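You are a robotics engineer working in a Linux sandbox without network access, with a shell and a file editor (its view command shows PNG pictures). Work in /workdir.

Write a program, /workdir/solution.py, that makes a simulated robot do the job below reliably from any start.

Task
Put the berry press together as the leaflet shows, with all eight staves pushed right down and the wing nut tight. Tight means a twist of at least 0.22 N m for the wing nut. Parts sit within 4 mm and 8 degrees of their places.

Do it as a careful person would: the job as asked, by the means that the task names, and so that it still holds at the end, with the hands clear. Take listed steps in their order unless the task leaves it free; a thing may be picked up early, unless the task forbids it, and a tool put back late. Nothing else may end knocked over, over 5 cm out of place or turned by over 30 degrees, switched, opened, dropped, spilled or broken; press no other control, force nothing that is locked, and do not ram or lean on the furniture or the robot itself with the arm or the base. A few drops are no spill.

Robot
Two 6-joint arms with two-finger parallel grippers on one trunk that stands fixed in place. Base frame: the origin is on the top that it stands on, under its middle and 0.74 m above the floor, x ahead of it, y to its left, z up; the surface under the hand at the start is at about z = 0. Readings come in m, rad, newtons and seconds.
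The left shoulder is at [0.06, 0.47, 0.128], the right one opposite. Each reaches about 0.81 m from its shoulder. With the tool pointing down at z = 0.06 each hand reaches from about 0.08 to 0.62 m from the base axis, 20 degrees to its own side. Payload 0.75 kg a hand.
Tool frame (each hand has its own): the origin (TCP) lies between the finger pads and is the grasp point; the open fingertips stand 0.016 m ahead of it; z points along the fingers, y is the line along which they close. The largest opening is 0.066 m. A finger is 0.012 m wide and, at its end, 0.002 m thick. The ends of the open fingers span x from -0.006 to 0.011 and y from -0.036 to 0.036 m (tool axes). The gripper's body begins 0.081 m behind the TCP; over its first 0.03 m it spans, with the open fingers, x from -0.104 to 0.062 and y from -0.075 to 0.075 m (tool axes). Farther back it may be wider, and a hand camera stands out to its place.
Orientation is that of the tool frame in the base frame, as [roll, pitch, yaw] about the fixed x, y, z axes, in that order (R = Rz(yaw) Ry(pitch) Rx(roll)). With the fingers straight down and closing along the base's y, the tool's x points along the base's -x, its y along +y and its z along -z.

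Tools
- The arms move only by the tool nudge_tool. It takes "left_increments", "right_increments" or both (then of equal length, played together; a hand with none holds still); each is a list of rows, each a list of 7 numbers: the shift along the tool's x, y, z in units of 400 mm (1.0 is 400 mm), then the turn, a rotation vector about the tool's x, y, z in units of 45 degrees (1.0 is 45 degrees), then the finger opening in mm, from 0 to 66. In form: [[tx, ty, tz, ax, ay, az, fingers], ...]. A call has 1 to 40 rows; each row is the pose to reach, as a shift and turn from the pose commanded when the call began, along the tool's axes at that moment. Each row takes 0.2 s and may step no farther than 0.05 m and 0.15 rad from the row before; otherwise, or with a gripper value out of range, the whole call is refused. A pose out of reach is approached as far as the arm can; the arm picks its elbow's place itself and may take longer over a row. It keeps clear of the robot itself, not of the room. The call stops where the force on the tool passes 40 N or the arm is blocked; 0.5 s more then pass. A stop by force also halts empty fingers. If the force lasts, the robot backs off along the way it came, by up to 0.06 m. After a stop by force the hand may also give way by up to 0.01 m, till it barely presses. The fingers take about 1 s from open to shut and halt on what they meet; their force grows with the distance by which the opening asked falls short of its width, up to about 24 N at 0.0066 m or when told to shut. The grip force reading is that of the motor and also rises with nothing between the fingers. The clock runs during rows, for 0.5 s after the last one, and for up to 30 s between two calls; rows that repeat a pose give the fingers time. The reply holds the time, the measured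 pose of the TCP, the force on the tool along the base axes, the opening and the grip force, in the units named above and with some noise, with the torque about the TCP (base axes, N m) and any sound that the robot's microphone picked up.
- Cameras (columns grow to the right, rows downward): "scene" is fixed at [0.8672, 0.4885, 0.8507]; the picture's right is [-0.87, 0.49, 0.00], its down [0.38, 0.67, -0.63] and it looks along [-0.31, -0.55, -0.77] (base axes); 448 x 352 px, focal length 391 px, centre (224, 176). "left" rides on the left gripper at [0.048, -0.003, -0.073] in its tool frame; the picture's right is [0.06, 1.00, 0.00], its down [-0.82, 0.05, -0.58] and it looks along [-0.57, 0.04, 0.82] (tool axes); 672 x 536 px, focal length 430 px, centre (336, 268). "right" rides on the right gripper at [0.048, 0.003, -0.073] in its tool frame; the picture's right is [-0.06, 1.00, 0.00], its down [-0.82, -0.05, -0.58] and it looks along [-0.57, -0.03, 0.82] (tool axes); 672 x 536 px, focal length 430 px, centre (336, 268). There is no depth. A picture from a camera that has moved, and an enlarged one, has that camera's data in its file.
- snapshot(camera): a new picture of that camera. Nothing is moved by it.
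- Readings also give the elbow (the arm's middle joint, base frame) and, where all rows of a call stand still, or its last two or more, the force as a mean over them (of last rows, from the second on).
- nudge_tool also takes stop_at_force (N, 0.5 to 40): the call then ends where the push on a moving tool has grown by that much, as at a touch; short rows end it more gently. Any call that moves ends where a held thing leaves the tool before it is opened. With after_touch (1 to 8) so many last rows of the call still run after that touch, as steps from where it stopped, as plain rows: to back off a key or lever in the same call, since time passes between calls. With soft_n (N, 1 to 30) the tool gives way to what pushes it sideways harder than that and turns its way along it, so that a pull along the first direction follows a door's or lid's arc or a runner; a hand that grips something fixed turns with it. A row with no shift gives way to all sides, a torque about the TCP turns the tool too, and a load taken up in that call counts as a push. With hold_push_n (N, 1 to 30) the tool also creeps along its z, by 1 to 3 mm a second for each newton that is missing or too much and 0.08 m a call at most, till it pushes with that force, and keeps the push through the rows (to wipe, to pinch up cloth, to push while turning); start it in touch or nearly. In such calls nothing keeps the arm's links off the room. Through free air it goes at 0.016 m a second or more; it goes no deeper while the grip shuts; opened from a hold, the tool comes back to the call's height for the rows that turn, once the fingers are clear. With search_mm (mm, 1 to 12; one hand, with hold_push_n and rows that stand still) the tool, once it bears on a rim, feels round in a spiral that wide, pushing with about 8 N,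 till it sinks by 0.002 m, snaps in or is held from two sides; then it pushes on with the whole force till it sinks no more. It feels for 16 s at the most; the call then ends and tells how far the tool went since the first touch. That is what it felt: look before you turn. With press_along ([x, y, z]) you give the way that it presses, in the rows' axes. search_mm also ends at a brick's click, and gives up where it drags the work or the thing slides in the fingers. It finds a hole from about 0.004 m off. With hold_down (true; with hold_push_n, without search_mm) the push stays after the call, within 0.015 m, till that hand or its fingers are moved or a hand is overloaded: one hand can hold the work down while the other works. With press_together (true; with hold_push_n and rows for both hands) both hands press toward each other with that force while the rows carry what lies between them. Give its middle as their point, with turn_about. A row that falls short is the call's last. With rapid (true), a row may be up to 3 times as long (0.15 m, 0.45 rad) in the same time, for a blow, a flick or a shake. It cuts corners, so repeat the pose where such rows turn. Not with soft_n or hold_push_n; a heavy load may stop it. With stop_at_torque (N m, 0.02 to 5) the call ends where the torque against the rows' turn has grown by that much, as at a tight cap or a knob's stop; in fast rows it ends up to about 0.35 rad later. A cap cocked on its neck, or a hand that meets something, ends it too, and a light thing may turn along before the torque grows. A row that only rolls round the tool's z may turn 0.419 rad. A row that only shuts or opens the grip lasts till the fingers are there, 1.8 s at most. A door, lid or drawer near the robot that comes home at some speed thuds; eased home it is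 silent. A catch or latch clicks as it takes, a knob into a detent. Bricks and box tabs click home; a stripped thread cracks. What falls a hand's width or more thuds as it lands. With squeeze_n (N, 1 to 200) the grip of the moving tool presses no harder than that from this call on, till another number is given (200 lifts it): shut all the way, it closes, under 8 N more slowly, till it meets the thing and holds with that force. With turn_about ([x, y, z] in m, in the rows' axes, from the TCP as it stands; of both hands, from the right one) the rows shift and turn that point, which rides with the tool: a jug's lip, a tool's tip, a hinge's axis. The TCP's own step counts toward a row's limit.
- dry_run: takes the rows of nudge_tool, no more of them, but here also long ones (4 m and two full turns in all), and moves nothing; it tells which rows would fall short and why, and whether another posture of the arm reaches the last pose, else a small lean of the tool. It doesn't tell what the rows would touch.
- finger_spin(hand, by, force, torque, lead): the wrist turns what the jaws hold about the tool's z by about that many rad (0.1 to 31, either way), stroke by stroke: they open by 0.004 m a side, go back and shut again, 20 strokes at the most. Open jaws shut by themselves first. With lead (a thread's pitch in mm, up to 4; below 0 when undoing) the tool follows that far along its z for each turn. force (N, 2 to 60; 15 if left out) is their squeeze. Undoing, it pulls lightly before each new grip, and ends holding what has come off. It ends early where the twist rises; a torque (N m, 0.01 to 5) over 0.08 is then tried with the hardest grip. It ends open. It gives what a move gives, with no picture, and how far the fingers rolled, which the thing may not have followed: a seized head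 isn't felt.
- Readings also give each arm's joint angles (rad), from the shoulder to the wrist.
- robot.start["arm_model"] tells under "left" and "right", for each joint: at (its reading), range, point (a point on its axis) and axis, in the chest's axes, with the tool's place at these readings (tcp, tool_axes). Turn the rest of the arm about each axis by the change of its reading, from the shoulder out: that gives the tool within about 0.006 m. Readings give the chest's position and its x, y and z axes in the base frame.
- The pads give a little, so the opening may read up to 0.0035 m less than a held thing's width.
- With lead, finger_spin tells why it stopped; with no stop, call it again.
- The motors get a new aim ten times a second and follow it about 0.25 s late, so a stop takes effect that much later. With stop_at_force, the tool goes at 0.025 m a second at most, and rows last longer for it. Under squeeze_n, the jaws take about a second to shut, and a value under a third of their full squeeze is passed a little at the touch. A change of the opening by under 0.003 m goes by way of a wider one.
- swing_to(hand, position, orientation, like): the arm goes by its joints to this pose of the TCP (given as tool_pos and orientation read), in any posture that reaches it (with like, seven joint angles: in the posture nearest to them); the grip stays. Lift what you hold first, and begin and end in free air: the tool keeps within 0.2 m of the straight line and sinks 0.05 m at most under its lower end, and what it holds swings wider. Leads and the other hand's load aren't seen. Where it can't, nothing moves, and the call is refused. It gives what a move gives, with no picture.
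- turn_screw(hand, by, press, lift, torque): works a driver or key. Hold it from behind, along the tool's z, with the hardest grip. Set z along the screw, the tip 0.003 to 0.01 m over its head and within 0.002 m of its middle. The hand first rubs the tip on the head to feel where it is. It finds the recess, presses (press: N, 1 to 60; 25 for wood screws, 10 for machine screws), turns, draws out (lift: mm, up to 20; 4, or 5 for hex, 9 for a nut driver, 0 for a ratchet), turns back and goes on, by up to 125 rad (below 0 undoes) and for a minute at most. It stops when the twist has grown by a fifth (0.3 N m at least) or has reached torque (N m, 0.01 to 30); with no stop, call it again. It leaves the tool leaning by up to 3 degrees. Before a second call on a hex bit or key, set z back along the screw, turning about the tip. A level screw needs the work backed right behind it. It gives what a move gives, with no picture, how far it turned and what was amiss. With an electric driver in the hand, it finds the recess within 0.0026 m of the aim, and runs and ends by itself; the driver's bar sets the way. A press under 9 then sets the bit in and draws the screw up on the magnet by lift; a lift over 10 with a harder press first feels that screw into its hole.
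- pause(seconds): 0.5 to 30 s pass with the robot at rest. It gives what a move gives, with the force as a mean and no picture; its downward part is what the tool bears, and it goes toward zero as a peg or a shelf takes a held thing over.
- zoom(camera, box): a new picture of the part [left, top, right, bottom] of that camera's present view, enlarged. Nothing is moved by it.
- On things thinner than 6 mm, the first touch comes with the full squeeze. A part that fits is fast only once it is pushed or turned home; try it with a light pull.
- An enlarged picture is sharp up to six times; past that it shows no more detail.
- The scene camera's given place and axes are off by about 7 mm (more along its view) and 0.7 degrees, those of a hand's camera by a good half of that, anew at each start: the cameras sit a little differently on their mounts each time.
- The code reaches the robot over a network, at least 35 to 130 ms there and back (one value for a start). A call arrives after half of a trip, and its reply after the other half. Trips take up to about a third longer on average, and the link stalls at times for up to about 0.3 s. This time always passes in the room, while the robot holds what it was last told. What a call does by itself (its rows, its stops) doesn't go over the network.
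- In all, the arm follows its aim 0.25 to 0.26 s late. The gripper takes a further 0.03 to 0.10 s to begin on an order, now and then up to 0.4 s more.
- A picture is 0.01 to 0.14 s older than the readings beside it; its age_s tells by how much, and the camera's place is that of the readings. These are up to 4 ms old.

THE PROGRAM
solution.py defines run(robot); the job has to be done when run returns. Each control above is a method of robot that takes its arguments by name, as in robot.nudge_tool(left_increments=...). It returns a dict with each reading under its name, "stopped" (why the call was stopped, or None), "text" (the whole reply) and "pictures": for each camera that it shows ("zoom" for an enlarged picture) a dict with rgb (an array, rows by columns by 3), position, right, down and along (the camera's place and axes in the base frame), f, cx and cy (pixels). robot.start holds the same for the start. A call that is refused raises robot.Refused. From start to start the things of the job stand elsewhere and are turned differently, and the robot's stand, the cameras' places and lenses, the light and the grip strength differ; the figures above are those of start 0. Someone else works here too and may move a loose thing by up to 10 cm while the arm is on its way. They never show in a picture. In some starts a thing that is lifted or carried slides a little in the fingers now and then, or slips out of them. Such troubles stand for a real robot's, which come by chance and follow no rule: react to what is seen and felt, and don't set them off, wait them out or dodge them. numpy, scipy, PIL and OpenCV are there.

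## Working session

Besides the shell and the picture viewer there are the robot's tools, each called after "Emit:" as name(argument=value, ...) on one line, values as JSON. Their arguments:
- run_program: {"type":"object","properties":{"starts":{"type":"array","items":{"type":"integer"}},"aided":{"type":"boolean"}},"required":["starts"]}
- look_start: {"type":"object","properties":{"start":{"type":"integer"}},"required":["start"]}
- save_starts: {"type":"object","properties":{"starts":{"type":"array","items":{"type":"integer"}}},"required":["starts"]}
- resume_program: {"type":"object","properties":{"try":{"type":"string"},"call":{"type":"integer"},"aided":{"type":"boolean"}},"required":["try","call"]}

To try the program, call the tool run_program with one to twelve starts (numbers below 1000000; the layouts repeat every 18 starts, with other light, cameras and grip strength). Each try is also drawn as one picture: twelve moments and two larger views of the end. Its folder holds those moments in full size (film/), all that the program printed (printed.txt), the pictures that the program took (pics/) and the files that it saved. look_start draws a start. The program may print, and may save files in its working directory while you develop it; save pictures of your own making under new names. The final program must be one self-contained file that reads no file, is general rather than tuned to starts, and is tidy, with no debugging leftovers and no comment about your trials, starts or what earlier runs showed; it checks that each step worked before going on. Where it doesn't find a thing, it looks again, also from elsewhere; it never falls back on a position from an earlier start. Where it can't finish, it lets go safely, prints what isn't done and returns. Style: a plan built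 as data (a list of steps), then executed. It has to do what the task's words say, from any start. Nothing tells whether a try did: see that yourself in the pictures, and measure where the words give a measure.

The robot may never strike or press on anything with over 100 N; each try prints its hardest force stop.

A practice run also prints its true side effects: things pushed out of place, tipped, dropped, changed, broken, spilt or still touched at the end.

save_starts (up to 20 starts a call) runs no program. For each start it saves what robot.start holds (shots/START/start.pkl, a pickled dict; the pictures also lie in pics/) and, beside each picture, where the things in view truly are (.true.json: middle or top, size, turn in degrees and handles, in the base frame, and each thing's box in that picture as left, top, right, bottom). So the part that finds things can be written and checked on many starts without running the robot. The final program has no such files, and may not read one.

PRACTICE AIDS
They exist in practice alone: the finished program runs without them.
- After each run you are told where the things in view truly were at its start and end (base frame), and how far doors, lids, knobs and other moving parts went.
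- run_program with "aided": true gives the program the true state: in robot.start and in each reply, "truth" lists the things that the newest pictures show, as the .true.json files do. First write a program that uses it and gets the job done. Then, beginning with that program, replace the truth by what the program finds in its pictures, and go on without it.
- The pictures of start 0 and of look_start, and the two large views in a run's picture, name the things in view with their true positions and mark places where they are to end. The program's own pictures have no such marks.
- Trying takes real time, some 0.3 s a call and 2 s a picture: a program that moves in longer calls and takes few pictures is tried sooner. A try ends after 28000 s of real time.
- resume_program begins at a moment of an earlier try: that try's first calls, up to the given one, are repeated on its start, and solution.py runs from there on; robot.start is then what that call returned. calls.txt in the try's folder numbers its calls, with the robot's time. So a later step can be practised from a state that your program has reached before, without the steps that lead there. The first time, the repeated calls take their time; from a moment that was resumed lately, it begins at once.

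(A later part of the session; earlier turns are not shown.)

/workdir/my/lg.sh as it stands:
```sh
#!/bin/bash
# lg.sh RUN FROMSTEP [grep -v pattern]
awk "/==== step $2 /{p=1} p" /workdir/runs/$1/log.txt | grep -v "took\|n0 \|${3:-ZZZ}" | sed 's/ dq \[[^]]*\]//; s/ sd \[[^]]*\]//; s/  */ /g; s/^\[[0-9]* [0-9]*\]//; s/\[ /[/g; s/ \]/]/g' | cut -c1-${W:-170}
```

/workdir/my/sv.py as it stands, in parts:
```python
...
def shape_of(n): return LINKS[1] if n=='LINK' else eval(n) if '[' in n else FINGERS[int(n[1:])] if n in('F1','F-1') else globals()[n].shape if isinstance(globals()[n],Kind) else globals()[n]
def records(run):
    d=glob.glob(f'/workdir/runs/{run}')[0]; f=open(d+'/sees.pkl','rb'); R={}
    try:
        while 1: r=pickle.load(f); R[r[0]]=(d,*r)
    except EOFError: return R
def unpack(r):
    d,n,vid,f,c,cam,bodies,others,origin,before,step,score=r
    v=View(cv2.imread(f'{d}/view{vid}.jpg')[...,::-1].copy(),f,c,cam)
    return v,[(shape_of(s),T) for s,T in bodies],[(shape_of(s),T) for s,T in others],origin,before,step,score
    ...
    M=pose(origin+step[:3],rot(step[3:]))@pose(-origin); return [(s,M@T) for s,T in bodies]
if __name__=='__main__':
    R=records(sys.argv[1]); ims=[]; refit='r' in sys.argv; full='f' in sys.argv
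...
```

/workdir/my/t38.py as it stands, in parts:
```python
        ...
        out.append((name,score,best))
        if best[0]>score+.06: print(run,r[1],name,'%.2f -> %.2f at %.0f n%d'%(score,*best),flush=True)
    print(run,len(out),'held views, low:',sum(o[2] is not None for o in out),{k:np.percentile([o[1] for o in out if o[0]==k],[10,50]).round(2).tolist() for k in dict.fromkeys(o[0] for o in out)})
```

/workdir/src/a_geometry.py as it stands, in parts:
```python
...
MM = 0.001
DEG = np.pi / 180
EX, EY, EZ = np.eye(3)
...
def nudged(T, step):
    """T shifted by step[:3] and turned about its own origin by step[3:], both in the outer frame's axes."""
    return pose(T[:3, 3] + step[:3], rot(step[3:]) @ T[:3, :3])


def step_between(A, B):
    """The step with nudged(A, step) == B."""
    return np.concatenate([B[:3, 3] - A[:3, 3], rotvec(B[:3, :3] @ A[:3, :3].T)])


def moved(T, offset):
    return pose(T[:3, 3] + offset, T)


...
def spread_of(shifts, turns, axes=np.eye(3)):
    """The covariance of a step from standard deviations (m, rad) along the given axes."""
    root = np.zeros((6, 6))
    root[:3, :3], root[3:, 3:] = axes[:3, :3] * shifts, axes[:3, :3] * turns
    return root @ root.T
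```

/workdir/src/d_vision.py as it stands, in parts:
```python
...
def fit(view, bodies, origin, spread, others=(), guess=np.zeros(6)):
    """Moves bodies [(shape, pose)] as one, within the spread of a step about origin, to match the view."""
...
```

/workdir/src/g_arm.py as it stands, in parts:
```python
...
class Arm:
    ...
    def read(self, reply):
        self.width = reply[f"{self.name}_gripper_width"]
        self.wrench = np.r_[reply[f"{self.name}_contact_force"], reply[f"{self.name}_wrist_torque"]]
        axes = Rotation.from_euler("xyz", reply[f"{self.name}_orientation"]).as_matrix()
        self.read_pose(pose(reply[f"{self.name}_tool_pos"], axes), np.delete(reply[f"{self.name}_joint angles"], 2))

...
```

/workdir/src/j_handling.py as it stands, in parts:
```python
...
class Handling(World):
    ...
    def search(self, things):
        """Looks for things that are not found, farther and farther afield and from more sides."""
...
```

```bash
cd /workdir; W=110 my/lg.sh 026_start53 3 's>tube\|s>plate\|s>block\|s>collar\|s>nut\|r>\|  r ' | head -130
```

```text
 ==== step 3 fit stave 1
 is_seated stave
 fetch_stave
 pick left stave 
 l 15 rows at [433. 345. 85.] err [0. 1. -1.7] 0.2° w45.9
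 see#74 l>stave 0.74 n168 [1. -2.5 0.2] [0.2 0.2 -0.1]
 see#75 l>stave 0.80 n211 [-0.1 -0.2 -0.9] [0. 0.4 -0.1]
 see#76 l>stave 0.77 n125 [-0.6 -0.3 0.] [-0.1 -0.2 -0.2]
 l 9 rows at [435. 344. 32.] err [0.4 0.8 0.7] 0.1° w45.5
 shut_on left stave 
 l 5 rows at [434. 343. 74.] err [-0.2 0.5 -3.2] 0.6° w27.1
 hand_over
 nudge_tool {} | stopped in row 13 (left hand): the held thing left the tool; the commanded pose is now the me
 PRINT fit stave 1: the stave slipped out of the fingers
 recover
 l 19 rows at [310. 499. 278.] err [-0.4 -0.8 0.4] 0.3° w12.0
 see#77 s>stave 0.76 n191 [-0.5 0.2 -0.6] [0.5 0.2 0.]
 see#78 s>stave 0.74 n206 [-0.3 0.2 -0.4] [0.5 0.3 0.2]
 see#79 s>stave 0.74 n199 [-0.1 0.5 -0.4] [0.1 0.3 0.3]
 see#80 s>stave 0.74 n202 [-0.1 0.3 -0.2] [0.5 0.5 0.2]
 see#81 s>stave 0.47 n192 [0.3 -0.4 0.7] [0.7 0.5 0.3]
 see#82 s>stave 0.71 n181 [-0.3 -0.2 0.1] [1. 0.3 0.3]
 see#83 s>stave 0.74 n209 [-0.5 -0.2 -0.4] [0.8 0.4 0.]
 is_seated stave
 fetch_stave
 pick left stave 
 l 16 rows at [434. 281. 86.] err [-0.6 -0.3 -0.3] 0.3° w46.2
 see#90 l>stave 0.34 n166 [0.2 -0. 0.2] [-0.1 -0.1 0.]
 see#91 l>stave 0.84 n210 [-0.1 -0.5 -0.3] [-0. 0.2 -0.2]
 see#92 l>stave 0.81 n126 [0.5 -0.7 -0.1] [0. 0.2 0.2]
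 l 9 rows at [434. 280. 33.] err [-0.6 -0.7 1.2] 0.6° w46.2
 shut_on left stave 
 l 5 rows at [434. 281. 73.] err [-0.1 0.4 -4.3] 0.5° w26.7
 hand_over
 l 19 rows at [397. 143. 108.] err [2.5 2.3 -1.8] 0.3° w26.7
 see#93 l>stave 0.81 n130 [0. -0.1 -1.3] [0.3 0.7 0.8]
 see#94 l>stave 0.80 n129 [-0.2 -0.4 -0.8] [0.2 0.9 0.7]
 shut_on right stave 
 l 6 rows at [432. 172. 146.] err [0.7 1. 0.1] 0.3° w45.9
 line_up stave 
 PUSH stave 0 True rise -0.6
 let_go right cage
 is_seated stave
 SEAT stave beside 0.6 above -0.4 tilt 1.5 turned 1.6
 ==== step 4 fit stave 2
 is_seated stave
 fetch_stave
 pick left stave 
 l 19 rows at [433. 218. 87.] err [-1.2 -1. -0.1] 0.4° w45.9
 see#111 l>stave 0.67 n160 [0.1 0.1 0.7] [-0.2 -0. 0.2]
 see#112 l>stave 0.83 n210 [0.1 -0.1 0.1] [0. 0.2 -0.1]
 see#113 l>stave 0.43 n128 [0.4 -0. -0.2] [-0.2 0.2 -1.7]
 PRINT fit stave 2: the stave is not where it was
 recover
 l 18 rows at [311. 499. 278.] err [0.8 -1.3 -0.] 0.3° w45.9
 see#114 s>stave 0.74 n206 [-0.3 0.3 -0.4] [0.5 0.3 0.2]
 see#115 s>stave 0.73 n199 [-0.1 0.5 -0.4] [0.1 0.3 0.3]
 see#116 s>stave 0.74 n202 [-0.1 0.2 -0.2] [0.4 0.4 0.2]
 see#117 s>stave 0.71 n181 [-0.3 -0.3 0.] [1.1 0.3 0.2]
 see#118 s>stave 0.73 n209 [-0.4 -0.4 -0.3] [0.8 0.4 0.]
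 see#125 s>stave 0.66 n193 [2.8 -3.3 4.2] [-0.4 -0. 0.3]
 is_seated stave
 fetch_stave
 pick left stave 
 l 23 rows at [389. 201. 86.] err [0.4 1.7 -0.8] 0.2° w45.9
 see#126 l>stave 0.70 n241 [-0.1 -2.1 0.5] [-0.3 -0.1 0.1]
 see#128 l>stave 0.13 n130 [4.4 -2.6 -0.] [0.1 0.1 -1.2]
 PRINT fit stave 2: the stave is not where it was
 recover
 l 23 rows at [311. 498. 279.] err [0.9 -1.5 1.] 0.1° w45.9
 see#129 s>stave 0.74 n206 [-0.3 0.3 -0.4] [0.5 0.2 0.2]
 see#130 s>stave 0.73 n199 [-0.1 0.6 -0.5] [0.1 0.3 0.3]
 see#131 s>stave 0.75 n202 [-0.1 0.3 -0.3] [0.4 0.4 0.2]
 see#132 s>stave 0.72 n181 [-0.3 -0.2 -0.] [1.1 0.3 0.1]
 see#133 s>stave 0.74 n209 [-0.5 -0.3 -0.4] [0.8 0.4 -0.]
 see#140 s>stave 0.64 n193 [2.2 -2.6 3.4] [-0.3 -0. 0.2]
 is_seated stave
 fetch_stave
 pick left stave 
 l 23 rows at [388. 201. 87.] err [1.2 2.1 0.3] 0.3° w45.9
 see#141 l>stave 0.72 n245 [-0.1 -0.7 0.5] [-0.1 -0. 0.]
 see#143 l>stave 0.16 n130 [4.4 -2.3 -0.] [0.1 0.1 -1.3]
 PRINT fit stave 2: the stave is not where it was
 recover
 l 23 rows at [310. 498. 279.] err [-0.1 -1.5 0.4] 0.2° w45.9
 see#144 s>stave 0.74 n206 [-0.3 0.3 -0.5] [0.4 0.2 0.2]
 see#145 s>stave 0.73 n199 [-0.1 0.6 -0.5] [0.1 0.3 0.3]
 see#146 s>stave 0.73 n202 [-0.2 0.4 -0.4] [0.4 0.4 0.2]
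 see#147 s>stave 0.71 n181 [-0.3 -0.2 -0.] [1. 0.3 0.1]
 see#148 s>stave 0.74 n209 [-0.6 -0.3 -0.4] [0.7 0.4 -0.]
 see#155 s>stave 0.65 n193 [2.2 -2.6 3.4] [-0.3 -0. 0.2]
 is_seated stave
 fetch_stave
 pick left stave 
 l 23 rows at [388. 199. 86.] err [1. 0.2 -0.8] 0.3° w45.9
 see#156 l>stave 0.71 n246 [-0.3 -0. 0.] [0. 0.1 0.]
 see#158 l>stave 0.17 n126 [4.5 -2. -0.] [0.1 0.1 -1.2]
 PRINT fit stave 2: the stave is not where it was
 recover
 l 23 rows at [310. 500. 277.] err [0.1 0. -1.2] 0.2° w45.9
 see#159 s>stave 0.74 n206 [-0.3 0.3 -0.5] [0.4 0.2 0.2]
 see#160 s>stave 0.73 n199 [-0.1 0.6 -0.6] [0. 0.2 0.3]
 see#161 s>stave 0.74 n202 [-0.1 0.3 -0.3] [0.4 0.3 0.2]
 see#162 s>stave 0.70 n181 [-0.3 -0.1 -0.1] [1. 0.3 0.1]
 see#163 s>stave 0.74 n209 [-0.5 -0.3 -0.4] [0.7 0.3 -0.]
 see#170 s>stave 0.65 n193 [2.3 -2.6 3.5] [-0.3 -0. 0.2]
 is_seated stave
 fetch_stave
 pick left stave 
 l 23 rows at [386. 199. 87.] err [-0.7 -0.2 -0.] 0.2° w45.9
 see#171 l>stave 0.70 n251 [-0.1 -0.1 0.2] [-0. -0. 0.]
 see#173 l>stave 0.31 n122 [10. -3.7 1.] [0.2 -0. 0.2]
 PRINT fit stave 2: the stave is not where it was
 recover
 l 23 rows at [310. 500. 280.] err [-0.1 -0.2 1.9] 0.2° w45.9
 see#174 s>stave 0.74 n206 [-0.4 0.4 -0.5] [0.4 0.2 0.2]
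 see#175 s>stave 0.73 n200 [-0.1 0.7 -0.6] [0. 0.2 0.3]
 see#176 s>stave 0.73 n202 [-0.2 0.4 -0.3] [0.5 0.3 0.2]
 see#177 s>stave 0.71 n181 [-0.3 -0.1 -0.1] [1. 0.2 0.]
 see#178 s>stave 0.74 n209 [-0.6 -0.2 -0.5] [0.7 0.3 -0.1]
 see#185 s>stave 0.65 n193 [2.2 -2.5 3.3] [-0.3 -0. 0.2]
 is_seated stave
 fetch_stave
 pick left stave 
 l 23 rows at [387. 200. 86.] err [0.3 1.3 -1.1] 0.2° w45.9
 see#186 l>stave 0.70 n245 [-0.1 -0.2 0.3] [-0. -0. 0.]
 see#188 l>stave 0.15 n125 [5.1 -1.2 -0.1] [0.1 0.1 -1.3]
 PRINT fit stave 2: the stave is not where it was
 recover
 l 23 rows at [310. 499. 280.] err [0.1 -0.8 1.7] 0.3° w45.9
```

```bash
cd /workdir/my; OMP_NUM_THREADS=1 python3 sv.py 026_start53 90 113 125 128 173 81 f
```

```text
(no output)
```

View /workdir/my/a.png

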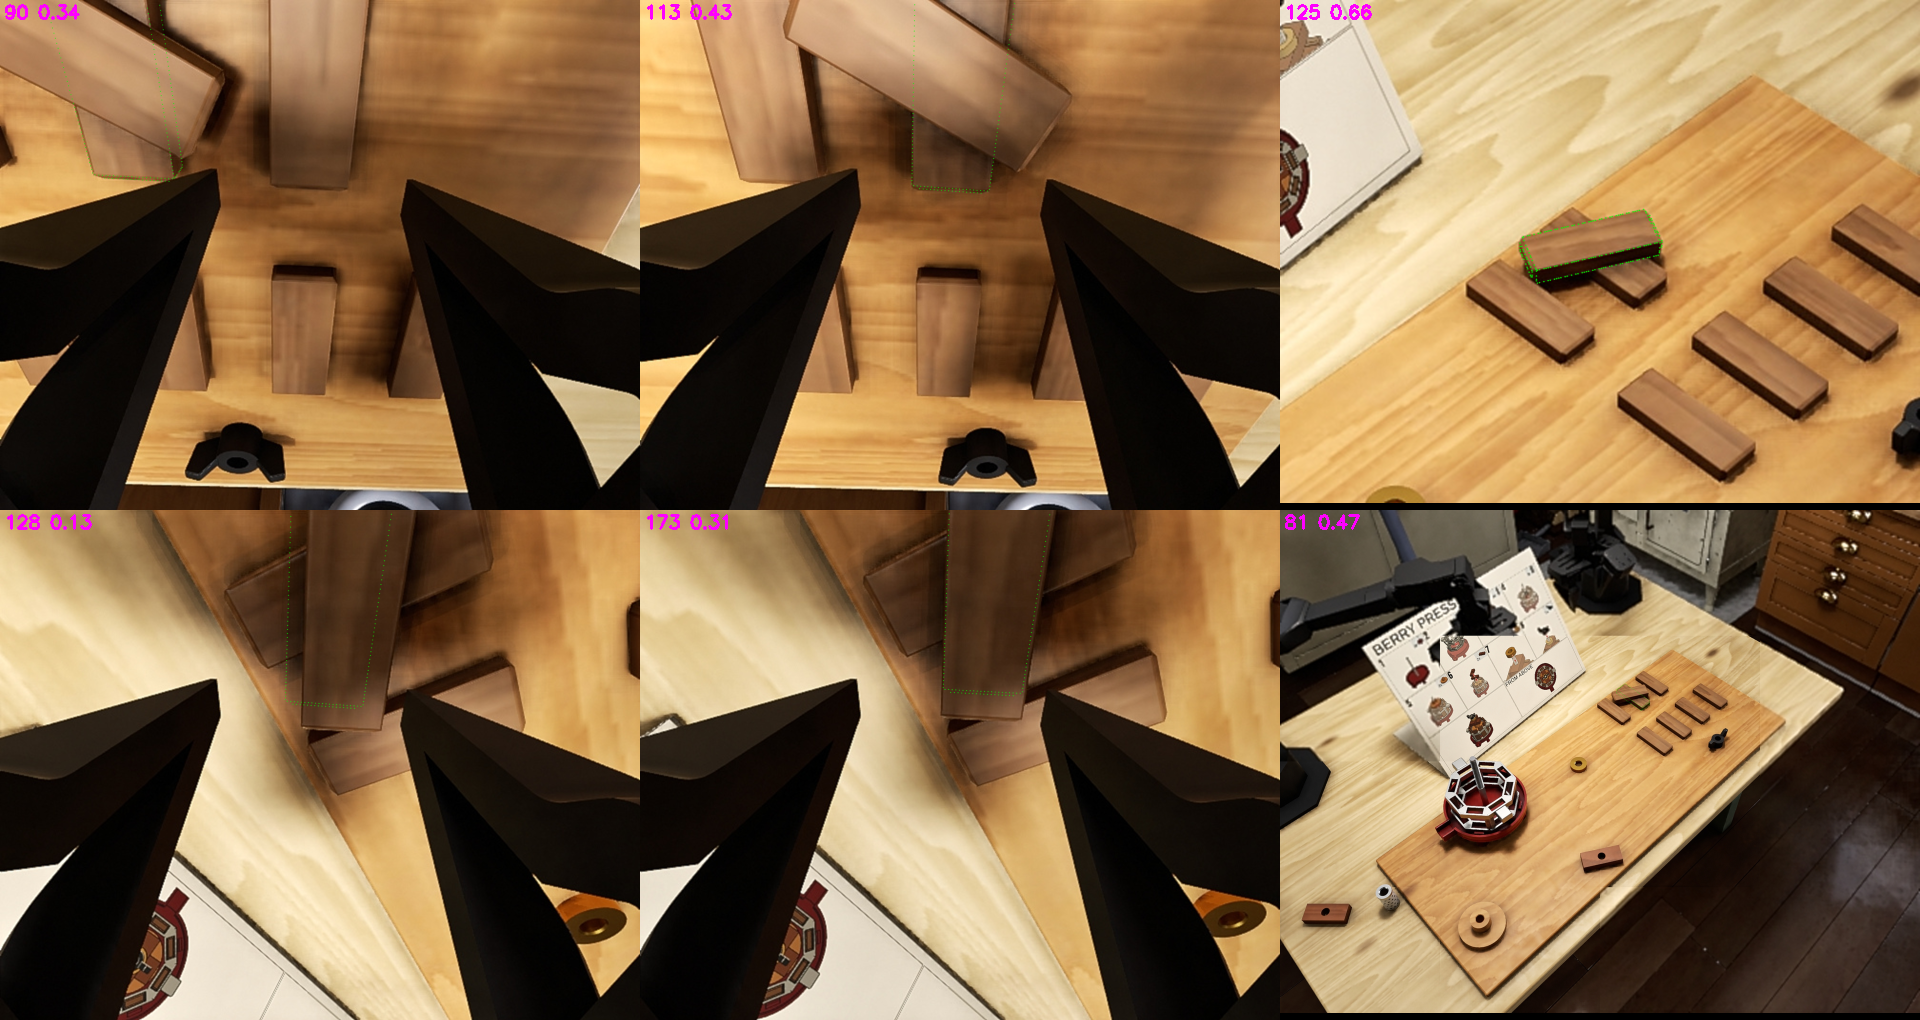

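```bash
cd /workdir; W=110 my/lg.sh 026_start59 3 's>\|r>\|  r ' | head -48; echo; W=130 my/lg.sh 026_start61 17 's>' | grep -v 'pan\|cage' | head -60; grep "SEAT stave" runs/026_start61/log.txt | cut -c1-90
```

```text
 ==== step 3 fit stave 1
 is_seated stave
 fetch_stave
 pick left stave 
 l 14 rows at [412. 394. 94.] err [0.3 -0.2 -0.9] 0.4° w29.0
 see#82 l>stave 0.79 n182 [-0. 1.2 0.3] [-0.4 -0.1 -0.1]
 see#83 l>stave 0.74 n205 [0.7 -0.1 -0.6] [-0.1 -0. -0.]
 see#84 l>stave 0.52 n98 [-5.4 1.3 -0.4] [-0.1 0.2 0.3]
 l 9 rows at [407. 397. 43.] err [-0.1 -0.3 3.1] 0.0° w29.2
 l 5 rows at [408. 398. 43.] err [1.8 1. 3.] 0.5° w29.3
 shut_on left stave 
 l 6 rows at [406. 398. 93.] err [0.8 0. -2.] 0.4° w29.0
 PRINT fit stave 1: the fingers missed the stave, shutting to 0 mm
 recover
 l 14 rows at [311. 500. 277.] err [1. -0.5 -1.4] 0.2° w29.0
 is_seated stave
 fetch_stave
 pick left stave 
 l 14 rows at [408. 399. 92.] err [1.6 1.7 -3.] 0.3° w29.0
 see#99 l>stave 0.82 n191 [0.2 0.6 0.4] [-0.2 -0.1 -0.]
 see#100 l>stave 0.78 n204 [0.5 -0.2 -0.4] [-0. -0. -0.1]
 see#101 l>stave 0.55 n103 [-0.8 1.8 -0.] [-0.1 0.1 -0.2]
 l 9 rows at [405. 399. 43.] err [-0.4 0.4 3.1] 0.4° w29.1
 l 5 rows at [407. 399. 43.] err [1.1 0.1 3.1] 0.6° w29.1
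 shut_on left stave 
 l 6 rows at [406. 399. 94.] err [1.5 -0.2 -1.3] 0.5° w28.9
 PRINT fit stave 1: the fingers missed the stave, shutting to 0 mm
 recover
 l 14 rows at [312. 499. 278.] err [2.2 -0.9 0.2] 0.4° w28.9
 is_seated stave
 fetch_stave
 pick left stave 
 l 14 rows at [405. 399. 90.] err [-0.3 0.3 -5.1] 0.9° w28.9
 see#116 l>stave 0.77 n199 [-0.1 0.3 0.2] [-0.1 -0. -0.]
 see#117 l>stave 0.74 n205 [0.3 -0.1 -0.3] [-0.1 0.1 0.]
 see#118 l>stave 0.56 n109 [0.8 1.3 -0.1] [0.1 -0.3 0.1]
 l 9 rows at [407. 401. 43.] err [0.1 0.5 3.1] 0.3° w29.4
 l 5 rows at [407. 400. 43.] err [0.6 0.3 3.1] 0.6° w29.4
 shut_on left stave 
 l 6 rows at [406. 400. 93.] err [1. -0.5 -1.6] 0.3° w29.1
 PRINT fit stave 1: the fingers missed the stave, shutting to 0 mm
 recover
 l 14 rows at [311. 500. 277.] err [1. 0.2 -1.1] 0.4° w29.1
 is_seated stave
 fetch_stave
 pick left stave 
 l 14 rows at [417. 409. 82.] err [-0.2 -0.4 -4.5] 0.6° w46.1
 see#134 l>stave 0.82 n171 [0.1 0.3 0.2] [-0.1 -0.1 0.]

 ==== step 17 tighten the wing nut
 grip_nut wing nut
 r 13 rows at [409. -217. 245.] err [0.3 -0.1 3.7] 0.3° w39.3
 r 8 rows at [410. -213. 206.] err [-0.6 0.4 2.7] 0.4° w39.3
 r 5 rows at [409. -214. 204.] err [-1.2 -0.2 1.1] 0.2° w39.3
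 shut_on right wing nut 
 r 3 rows at [410. -213. 204.] err [-0.1 0.1 2.9] 0.6° w23.3
 nudge_tool {'stop_at_torque': 0.2} | None | ["right joints allow a turn about the tool's z of: [1.396, -4.538]"]
 nudge_tool {'stop_at_torque': 0.2} | None | ["right joints allow a turn about the tool's z of: [0.175, -5.76]"]
 r 33 rows at [409. -218. 203.] err [-0.1 -0.4 1.8] 0.5° w23.3
 TWIST 3.90 q5 2.787 lag 0.008 [7.4 4.9 0. -0.34 -0.04 0.05] z 202.8
 r 5 rows at [408. -217. 246.] err [-1.7 0. 3.4] 0.8° w39.4
 see#393 r>block 0.67 n159 [-0.2 0.1 -0.5] [0. -0.1 0.5]
 see#394 r>collar 0.79 n72 [-0.2 -0. 0.1] [-0.3 0.2 -0.1]
 see#395 r>nut 0.67 n236 [-0.5 -0.1 0.7] [-0.1 -0.3 3.1]
 see#396 r>nut 0.67 n236 [-0.5 -0.1 0.9] [-0.1 -0.3 3.1]
 NUT rise 8.4 twist 0.00
 grip_nut wing nut
 r 18 rows at [409. -216. 247.] err [-0.7 1.2 4.1] 0.5° w39.4
 r 8 rows at [408. -214. 206.] err [-0.7 1.3 3.] 0.8° w39.4
 r 5 rows at [407. -214. 210.] err [-1.7 1.6 7.1] 0.8° w39.4
 r 6 rows at [407. -213. 262.] err [-2. 2.2 4.5] 0.8° w39.4
 PRINT tighten the wing nut: the right fingers did not get to their place
 recover
 r 33 rows at [308. -499. 282.] err [-1.9 1.3 3.7] 0.5° w39.4
 grip_nut wing nut
 r 33 rows at [410. -215. 244.] err [0.6 0.2 1.2] 0.1° w39.4
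 r 8 rows at [409. -215. 201.] err [0.5 0.7 -1.6] 0.2° w39.4
 shut_on right wing nut 
 r 3 rows at [410. -216. 201.] err [1. -0.4 0.5] 0.2° w23.7
 nudge_tool {'stop_at_torque': 0.2} | None | ["right joints allow a turn about the tool's z of: [2.967, -2.967]"]
 nudge_tool {'stop_at_torque': 0.2} | None | ["right joints allow a turn about the tool's z of: [0.349, -5.585]"]
 nudge_tool {'stop_at_torque': 0.2} | None | ["right joints allow a turn about the tool's z of: [0.175, -5.76]"]
 r 46 rows at [410. -216. 200.] err [0.5 -0.2 -0.9] 0.5° w23.7
 TWIST 5.50 q5 2.789 lag 0.007 [8.9 8. -0.1 -0.12 0.03 0.01] z 199.8
 r 5 rows at [409. -215. 245.] err [-0. 1.2 2.7] 0.5° w39.6
 see#401 r>block 0.70 n173 [-0.3 -0.2 -0.2] [0. -0.1 0.5]
 see#402 r>collar 0.67 n71 [-0.2 -0. -0.2] [-0.1 0.1 -0.1]
 see#403 r>nut 0.67 n239 [-0.5 -0. -0.2] [0.2 -0.3 -0.8]
 see#404 r>nut 0.67 n239 [-0.5 0. -0.1] [0.1 -0.3 -0.9]
 NUT rise 7.1 twist 0.00
 grip_nut wing nut
 r 14 rows at [408. -214. 246.] err [-0.9 1.8 2.9] 0.4° w39.6
 r 8 rows at [410. -212. 202.] err [-0.7 0.8 0.2] 0.3° w39.6
 shut_on right wing nut 
 r 3 rows at [410. -212. 201.] err [-0.3 0.8 2.1] 0.5° w23.7
 nudge_tool {'stop_at_torque': 0.2} | None | ["right joints allow a turn about the tool's z of: [1.396, -4.538]"]
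 nudge_tool {'stop_at_torque': 0.2} | None | ["right joints allow a turn about the tool's z of: [0.175, -5.76]"]
 r 33 rows at [408. -219. 200.] err [-0.9 -0.3 1.1] 0.3° w23.7
 TWIST 3.97 q5 2.788 lag 0.002 [2.4 1.2 0. 0.07 -0.31 0.1] z 200.4
 r 5 rows at [409. -217. 245.] err [-0.4 1. 3.4] 0.3° w39.8
 see#409 r>block 0.74 n161 [-0.1 -0.1 0.3] [-0. -0. 0.4]
 see#410 r>collar 0.76 n74 [-0.1 0. -0.1] [-0.2 0.1 -0.1]
 see#411 r>nut 0.68 n233 [-0.4 -0. -0.3] [-0.2 -0.3 3.]
 see#412 r>nut 0.68 n233 [-0.4 -0. -0.3] [-0.2 -0.3 3.]
 NUT rise 6.0 twist 0.00
 grip_nut wing nut
 r 18 rows at [409. -218. 245.] err [-0.3 0.9 3.5] 0.3° w39.8
 r 8 rows at [409. -215. 200.] err [-0.1 0.7 0.2] 0.3° w39.8
 shut_on right wing nut 
[114 307] SEAT stave beside 0.4 above -0.2 tilt 1.2 turned 1.2
[140 367] SEAT stave beside 0.6 above -0.2 tilt 1.3 turned 1.4
[165 422] SEAT stave beside 0.5 above -0.2 tilt 0.8 turned 0.8
[189 480] SEAT stave beside 0.1 above 0.3 tilt 0.3 turned 0.3
[212 537] SEAT stave beside 0.6 above 0.3 tilt 0.1 turned 0.1
[238 602] SEAT stave beside 1.0 above 0.3 tilt 1.3 turned 1.4
[263 667] SEAT stave beside 0.8 above 0.1 tilt 1.1 turned 1.2
[288 726] SEAT stave beside 0.2 above -0.0 tilt 0.8 turned 0.8
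```

```bash
cd /workdir/my; W=110 ./lg.sh 026_start59 3 'r>\|  r ' | sed -n 12,22p; W=110 ./lg.sh 026_start59 3 'r>\|  r ' | grep -n "see#1[23]" | head -20;  OMP_NUM_THREADS=1 python3 sv.py 026_start59 84 101 118 136 f
```

```text
 l 6 rows at [406. 398. 93.] err [0.8 0. -2.] 0.4° w29.0
 PRINT fit stave 1: the fingers missed the stave, shutting to 0 mm
 recover
 l 14 rows at [311. 500. 277.] err [1. -0.5 -1.4] 0.2° w29.0
 see#85 s>stave 0.78 n190 [-0.1 -0. -0.2] [0.1 0.1 0.1]
 see#86 s>stave 0.78 n192 [-0.1 0.1 -0.4] [-0.8 -0. 0.2]
 see#87 s>stave 0.75 n205 [0. -0. -0.1] [0.1 0.2 0.2]
 see#88 s>stave 0.73 n178 [-0.3 0.1 -0.5] [0.3 0.2 0.3]
 see#89 s>stave 0.72 n196 [0.1 -0.1 -0.1] [-0.2 0.2 0.1]
 see#90 s>stave 0.71 n212 [-0.1 -0.1 0.] [0.5 0.1 0.1]
 see#91 s>stave 0.75 n195 [-0.2 -0.2 0.1] [0.6 0. 0.3]
73: see#120 s>stave 0.77 n192 [-0.1 0.1 -0.3] [-0.8 0. 0.2]
74: see#121 s>stave 0.75 n205 [0.1 -0.1 -0.] [0.2 0.2 0.2]
75: see#122 s>stave 0.74 n178 [-0.3 0.1 -0.6] [0.2 0.2 0.3]
76: see#123 s>stave 0.72 n197 [0.2 -0.2 0.1] [-0. 0.2 0.1]
77: see#124 s>stave 0.70 n212 [-0.1 0. -0.1] [0.5 0. 0.1]
78: see#125 s>stave 0.75 n195 [-0.2 -0.2 0.1] [0.6 0. 0.3]
79: see#126 s>stave 0.28 n167 [8. 1.7 -1.4] [2.3 -0.7 -0.9]
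80: see#127 s>tube 0.84 n156 [-0.7 1.7 -2.5] [2.4 1. 0.1]
81: see#128 s>plate 0.69 n423 [1. -1.3 2.5] [0.1 -0. 0.]
82: see#129 s>block 0.62 n260 [1.4 -1.3 -2.5] [1.6 3.4 0.1]
83: see#130 s>block 0.87 n247 [-1.2 1.1 -1.9] [-0.3 -0.2 -0.5]
84: see#131 s>collar 0.85 n135 [0.3 -0.2 0.2] [0.2 -0. 0.1]
85: see#132 s>nut 0.78 n169 [0.1 0.6 -0.4] [0.2 -0.4 -0.3]
86: see#133 s>stave 0.76 n185 [1. -2.2 1.8] [-0.1 0.1 0.1]
91: see#134 l>stave 0.82 n171 [0.1 0.3 0.2] [-0.1 -0.1 0.]
92: see#135 l>stave 0.75 n212 [-0.1 -0.2 -0.] [-0. 0. -0.]
93: see#136 l>stave 0.73 n135 [0.3 0.6 -2.] [-0.3 -0.2 -0.3]
99: see#137 l>stave 0.86 n127 [-0.3 0.5 -1.2] [-1.1 0.8 0.8]
100: see#138 l>stave 0.89 n129 [-0. 1.1 -1.9] [-1. 0.8 0.5]
```

View /workdir/my/a.png

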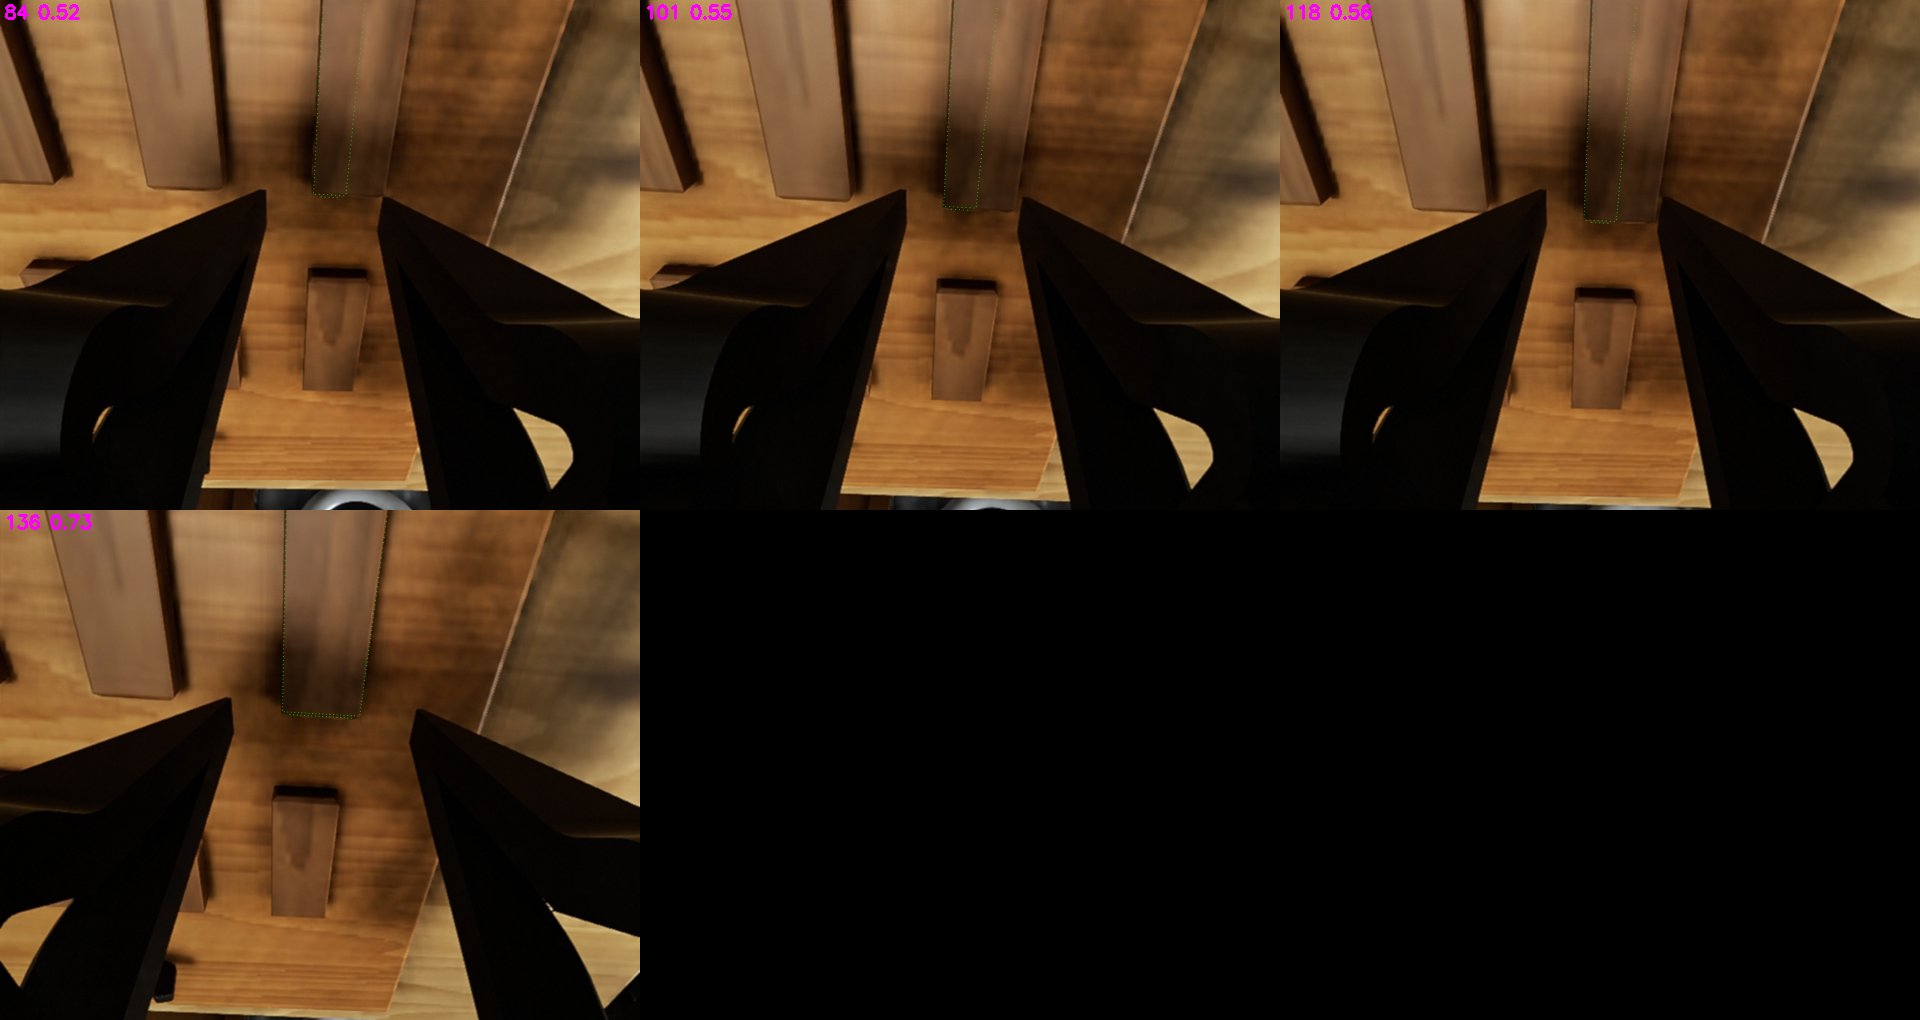

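```bash
cd /workdir/my; cat > t40.py <<'E'
from sv import *
import re
EYE=np.array([.8672,.4885,.8507])
def sights(run):
    L=open(glob.glob(f'/workdir/runs/{run}')[0]+'/log.txt').read().split('\n'); out=[]; mode=None; last=None
    for l in L:
        if ' pick ' in l: mode='travel'
        elif mode=='travel' and 'rows at' in l: mode='look'; last=None
        elif mode=='look':
            m=re.search(r'see#(\d+) [lr]>',l)
            if m: last=int(m.group(1))
            elif 'took' not in l:
                if last: out.append(last)
                mode=None
    return out
def perched(v,b,o):
    sh,T=b[0]; ray=EYE-T[:3,3]; ray/=ray[2]; best=(0,)
    for off in (6*MM*ray,12*MM*ray,8*MM*EZ):
        T2=moved(T,off); m=fit(v,[(sh,T2)],T2[:3,3],spread_of(np.array([4,4,4])*MM,np.array([8,8,3])*DEG),o)
        X=nudged(T2,m.step); best=max(best,(m.score*(m.count>=30),tuple((step_between(T,X)/np.repeat([MM,DEG],3)).round(0))))
    return best
if __name__=='__main__':
  for run in sys.argv[1:]:
    R=records(run); S=[]
    for n in sights(run):
        v,b,o,origin,before,step,score=unpack(R[n]); S.append(score)
        if score<.7:
            best=perched(v,b,o); print(run,n,R[n][6][0][0],'%.2f -> %.2f'%(score,best[0]),[int(x) for x in best[1]],'***'*(best[0]>max(score+.12,.6)),flush=True)
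    print(run,len(S),np.percentile(S,[10,50]).round(2))
E
OMP_NUM_THREADS=1 timeout 570 python3 t40.py $(cd ../runs; ls -d 026_* 025_*) | grep -v "^02._start.. [0-9]* \[" 
```

```text
025_start36 225 STAVE 0.69 -> 0.75 [-2, 1, 2, -1, -5, 0] 
025_start36 349 NUT 0.66 -> 0.67 [1, -1, 1, -1, -1, 3] 
025_start39 366 NUT 0.69 -> 0.69 [-2, 1, 1, 0, 0, -3] 
025_start40 71 STAVE 0.68 -> 0.70 [1, 0, -2, 3, -1, 0] 
025_start40 113 STAVE 0.64 -> 0.69 [1, 0, 2, -5, 3, 1] 
025_start40 155 STAVE 0.68 -> 0.73 [0, 1, -2, 7, -1, 0] 
025_start40 176 STAVE 0.70 -> 0.71 [1, -1, 2, -4, 4, 1] 
025_start40 343 NUT 0.69 -> 0.67 [-1, 0, 1, -1, 0, -2] 
025_start41 324 BLOCK 0.52 -> 0.76 [3, -1, 2, 4, 13, 3] ***
025_start41 369 NUT 0.69 -> 0.70 [2, -1, 2, 0, 0, -1] 
025_start41 375 NUT 0.59 -> 0.62 [0, -2, 1, 0, 1, 1] 
025_start43 369 NUT 0.68 -> 0.67 [-1, 1, 0, 0, 0, 3] 
025_start45 103 STAVE 0.63 -> 0.68 [0, 0, -2, -3, -3, 0] 
025_start45 187 STAVE 0.69 -> 0.74 [0, 0, -2, -3, -3, 0] 
025_start45 329 NUT 0.67 -> 0.67 [-1, 1, 1, 0, 1, 0] 
025_start45 335 NUT 0.65 -> 0.65 [-4, -1, 2, 0, 1, 0] 
025_start84 74 STAVE 0.67 -> 0.70 [3, 0, -5, 1, 0, -1] 
025_start84 95 STAVE 0.69 -> 0.78 [-1, 0, 0, -5, -3, -1] 
025_start84 137 STAVE 0.69 -> 0.74 [1, 0, -1, -5, 1, 0] 
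026_start47 340 COLLAR 0.66 -> 0.66 [1, 0, 2, 0, 0, 0] 
026_start47 343 COLLAR 0.64 -> 0.64 [-1, -1, 1, 0, 0, 0] 
026_start47 369 NUT 0.69 -> 0.71 [1, -2, 1, 0, 0, 0] 
026_start47 378 NUT 0.70 -> 0.69 [-1, 0, 1, 0, 0, -1] 
026_start51 134 STAVE 0.57 -> 0.66 [-2, 2, -2, 10, 1, -1] 
026_start52 76 STAVE 0.04 -> 0.14 [11, 4, 15, -2, 6, -1] 
026_start52 350 NUT 0.70 -> 0.73 [-3, 2, -1, 0, 0, -1] 
026_start53 113 STAVE 0.43 -> 0.43 [0, 0, 2, -2, 5, -1] 
026_start53 128 STAVE 0.13 -> 0.86 [7, -9, 7, 0, 1, -1] ***
026_start53 143 STAVE 0.16 -> 0.85 [8, -8, 8, -5, 2, -1] ***
026_start53 158 STAVE 0.17 -> 0.85 [7, -9, 7, 0, 1, -1] ***
026_start53 173 STAVE 0.31 -> 0.87 [7, -9, 7, 0, 1, -1] ***
026_start53 188 STAVE 0.15 -> 0.84 [7, -9, 8, 0, 1, -1] ***
026_start53 203 STAVE 0.15 -> 0.83 [7, -9, 7, 0, 1, -1] ***
026_start53 218 STAVE 0.32 -> 0.89 [7, -9, 7, -1, -1, 0] ***
026_start56 112 STAVE 0.26 -> 0.44 [6, 8, 13, -4, 5, 3] 
026_start56 412 NUT 0.69 -> 0.69 [0, -1, 1, 0, -1, -2] 
026_start57 107 STAVE 0.66 -> 0.67 [1, 0, -3, 3, -1, 0] 
026_start57 149 STAVE 0.66 -> 0.67 [3, 0, -3, 4, 6, 0] 
026_start57 228 STAVE 0.63 -> 0.67 [3, -1, -3, -2, 6, 1] 
026_start57 249 STAVE 0.67 -> 0.68 [0, 0, -2, -2, -1, 0] 
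026_start57 395 NUT 0.65 -> 0.67 [-2, 1, 1, 0, 0, 0] 
026_start59 84 STAVE 0.52 -> 0.54 [-7, 1, 4, -1, 5, 1] 
026_start59 101 STAVE 0.55 -> 0.60 [-2, 1, 3, -2, 3, 0] 
026_start59 118 STAVE 0.56 -> 0.56 [-1, 1, 2, 1, 0, 0] 
026_start59 376 BLOCK 0.57 -> 0.81 [2, 0, -1, 6, 12, 2] ***
026_start59 424 NUT 0.67 -> 0.67 [-1, -2, 1, 0, 0, 0] 
026_start61 157 STAVE 0.69 -> 0.72 [-1, 0, -1, -5, -4, 0] 
026_start62 67 STAVE 0.05 -> 0.29 [5, 11, 13, -3, -11, 4] 
026_start62 357 NUT 0.66 -> 0.66 [0, 0, 0, 0, 0, -3] 
```

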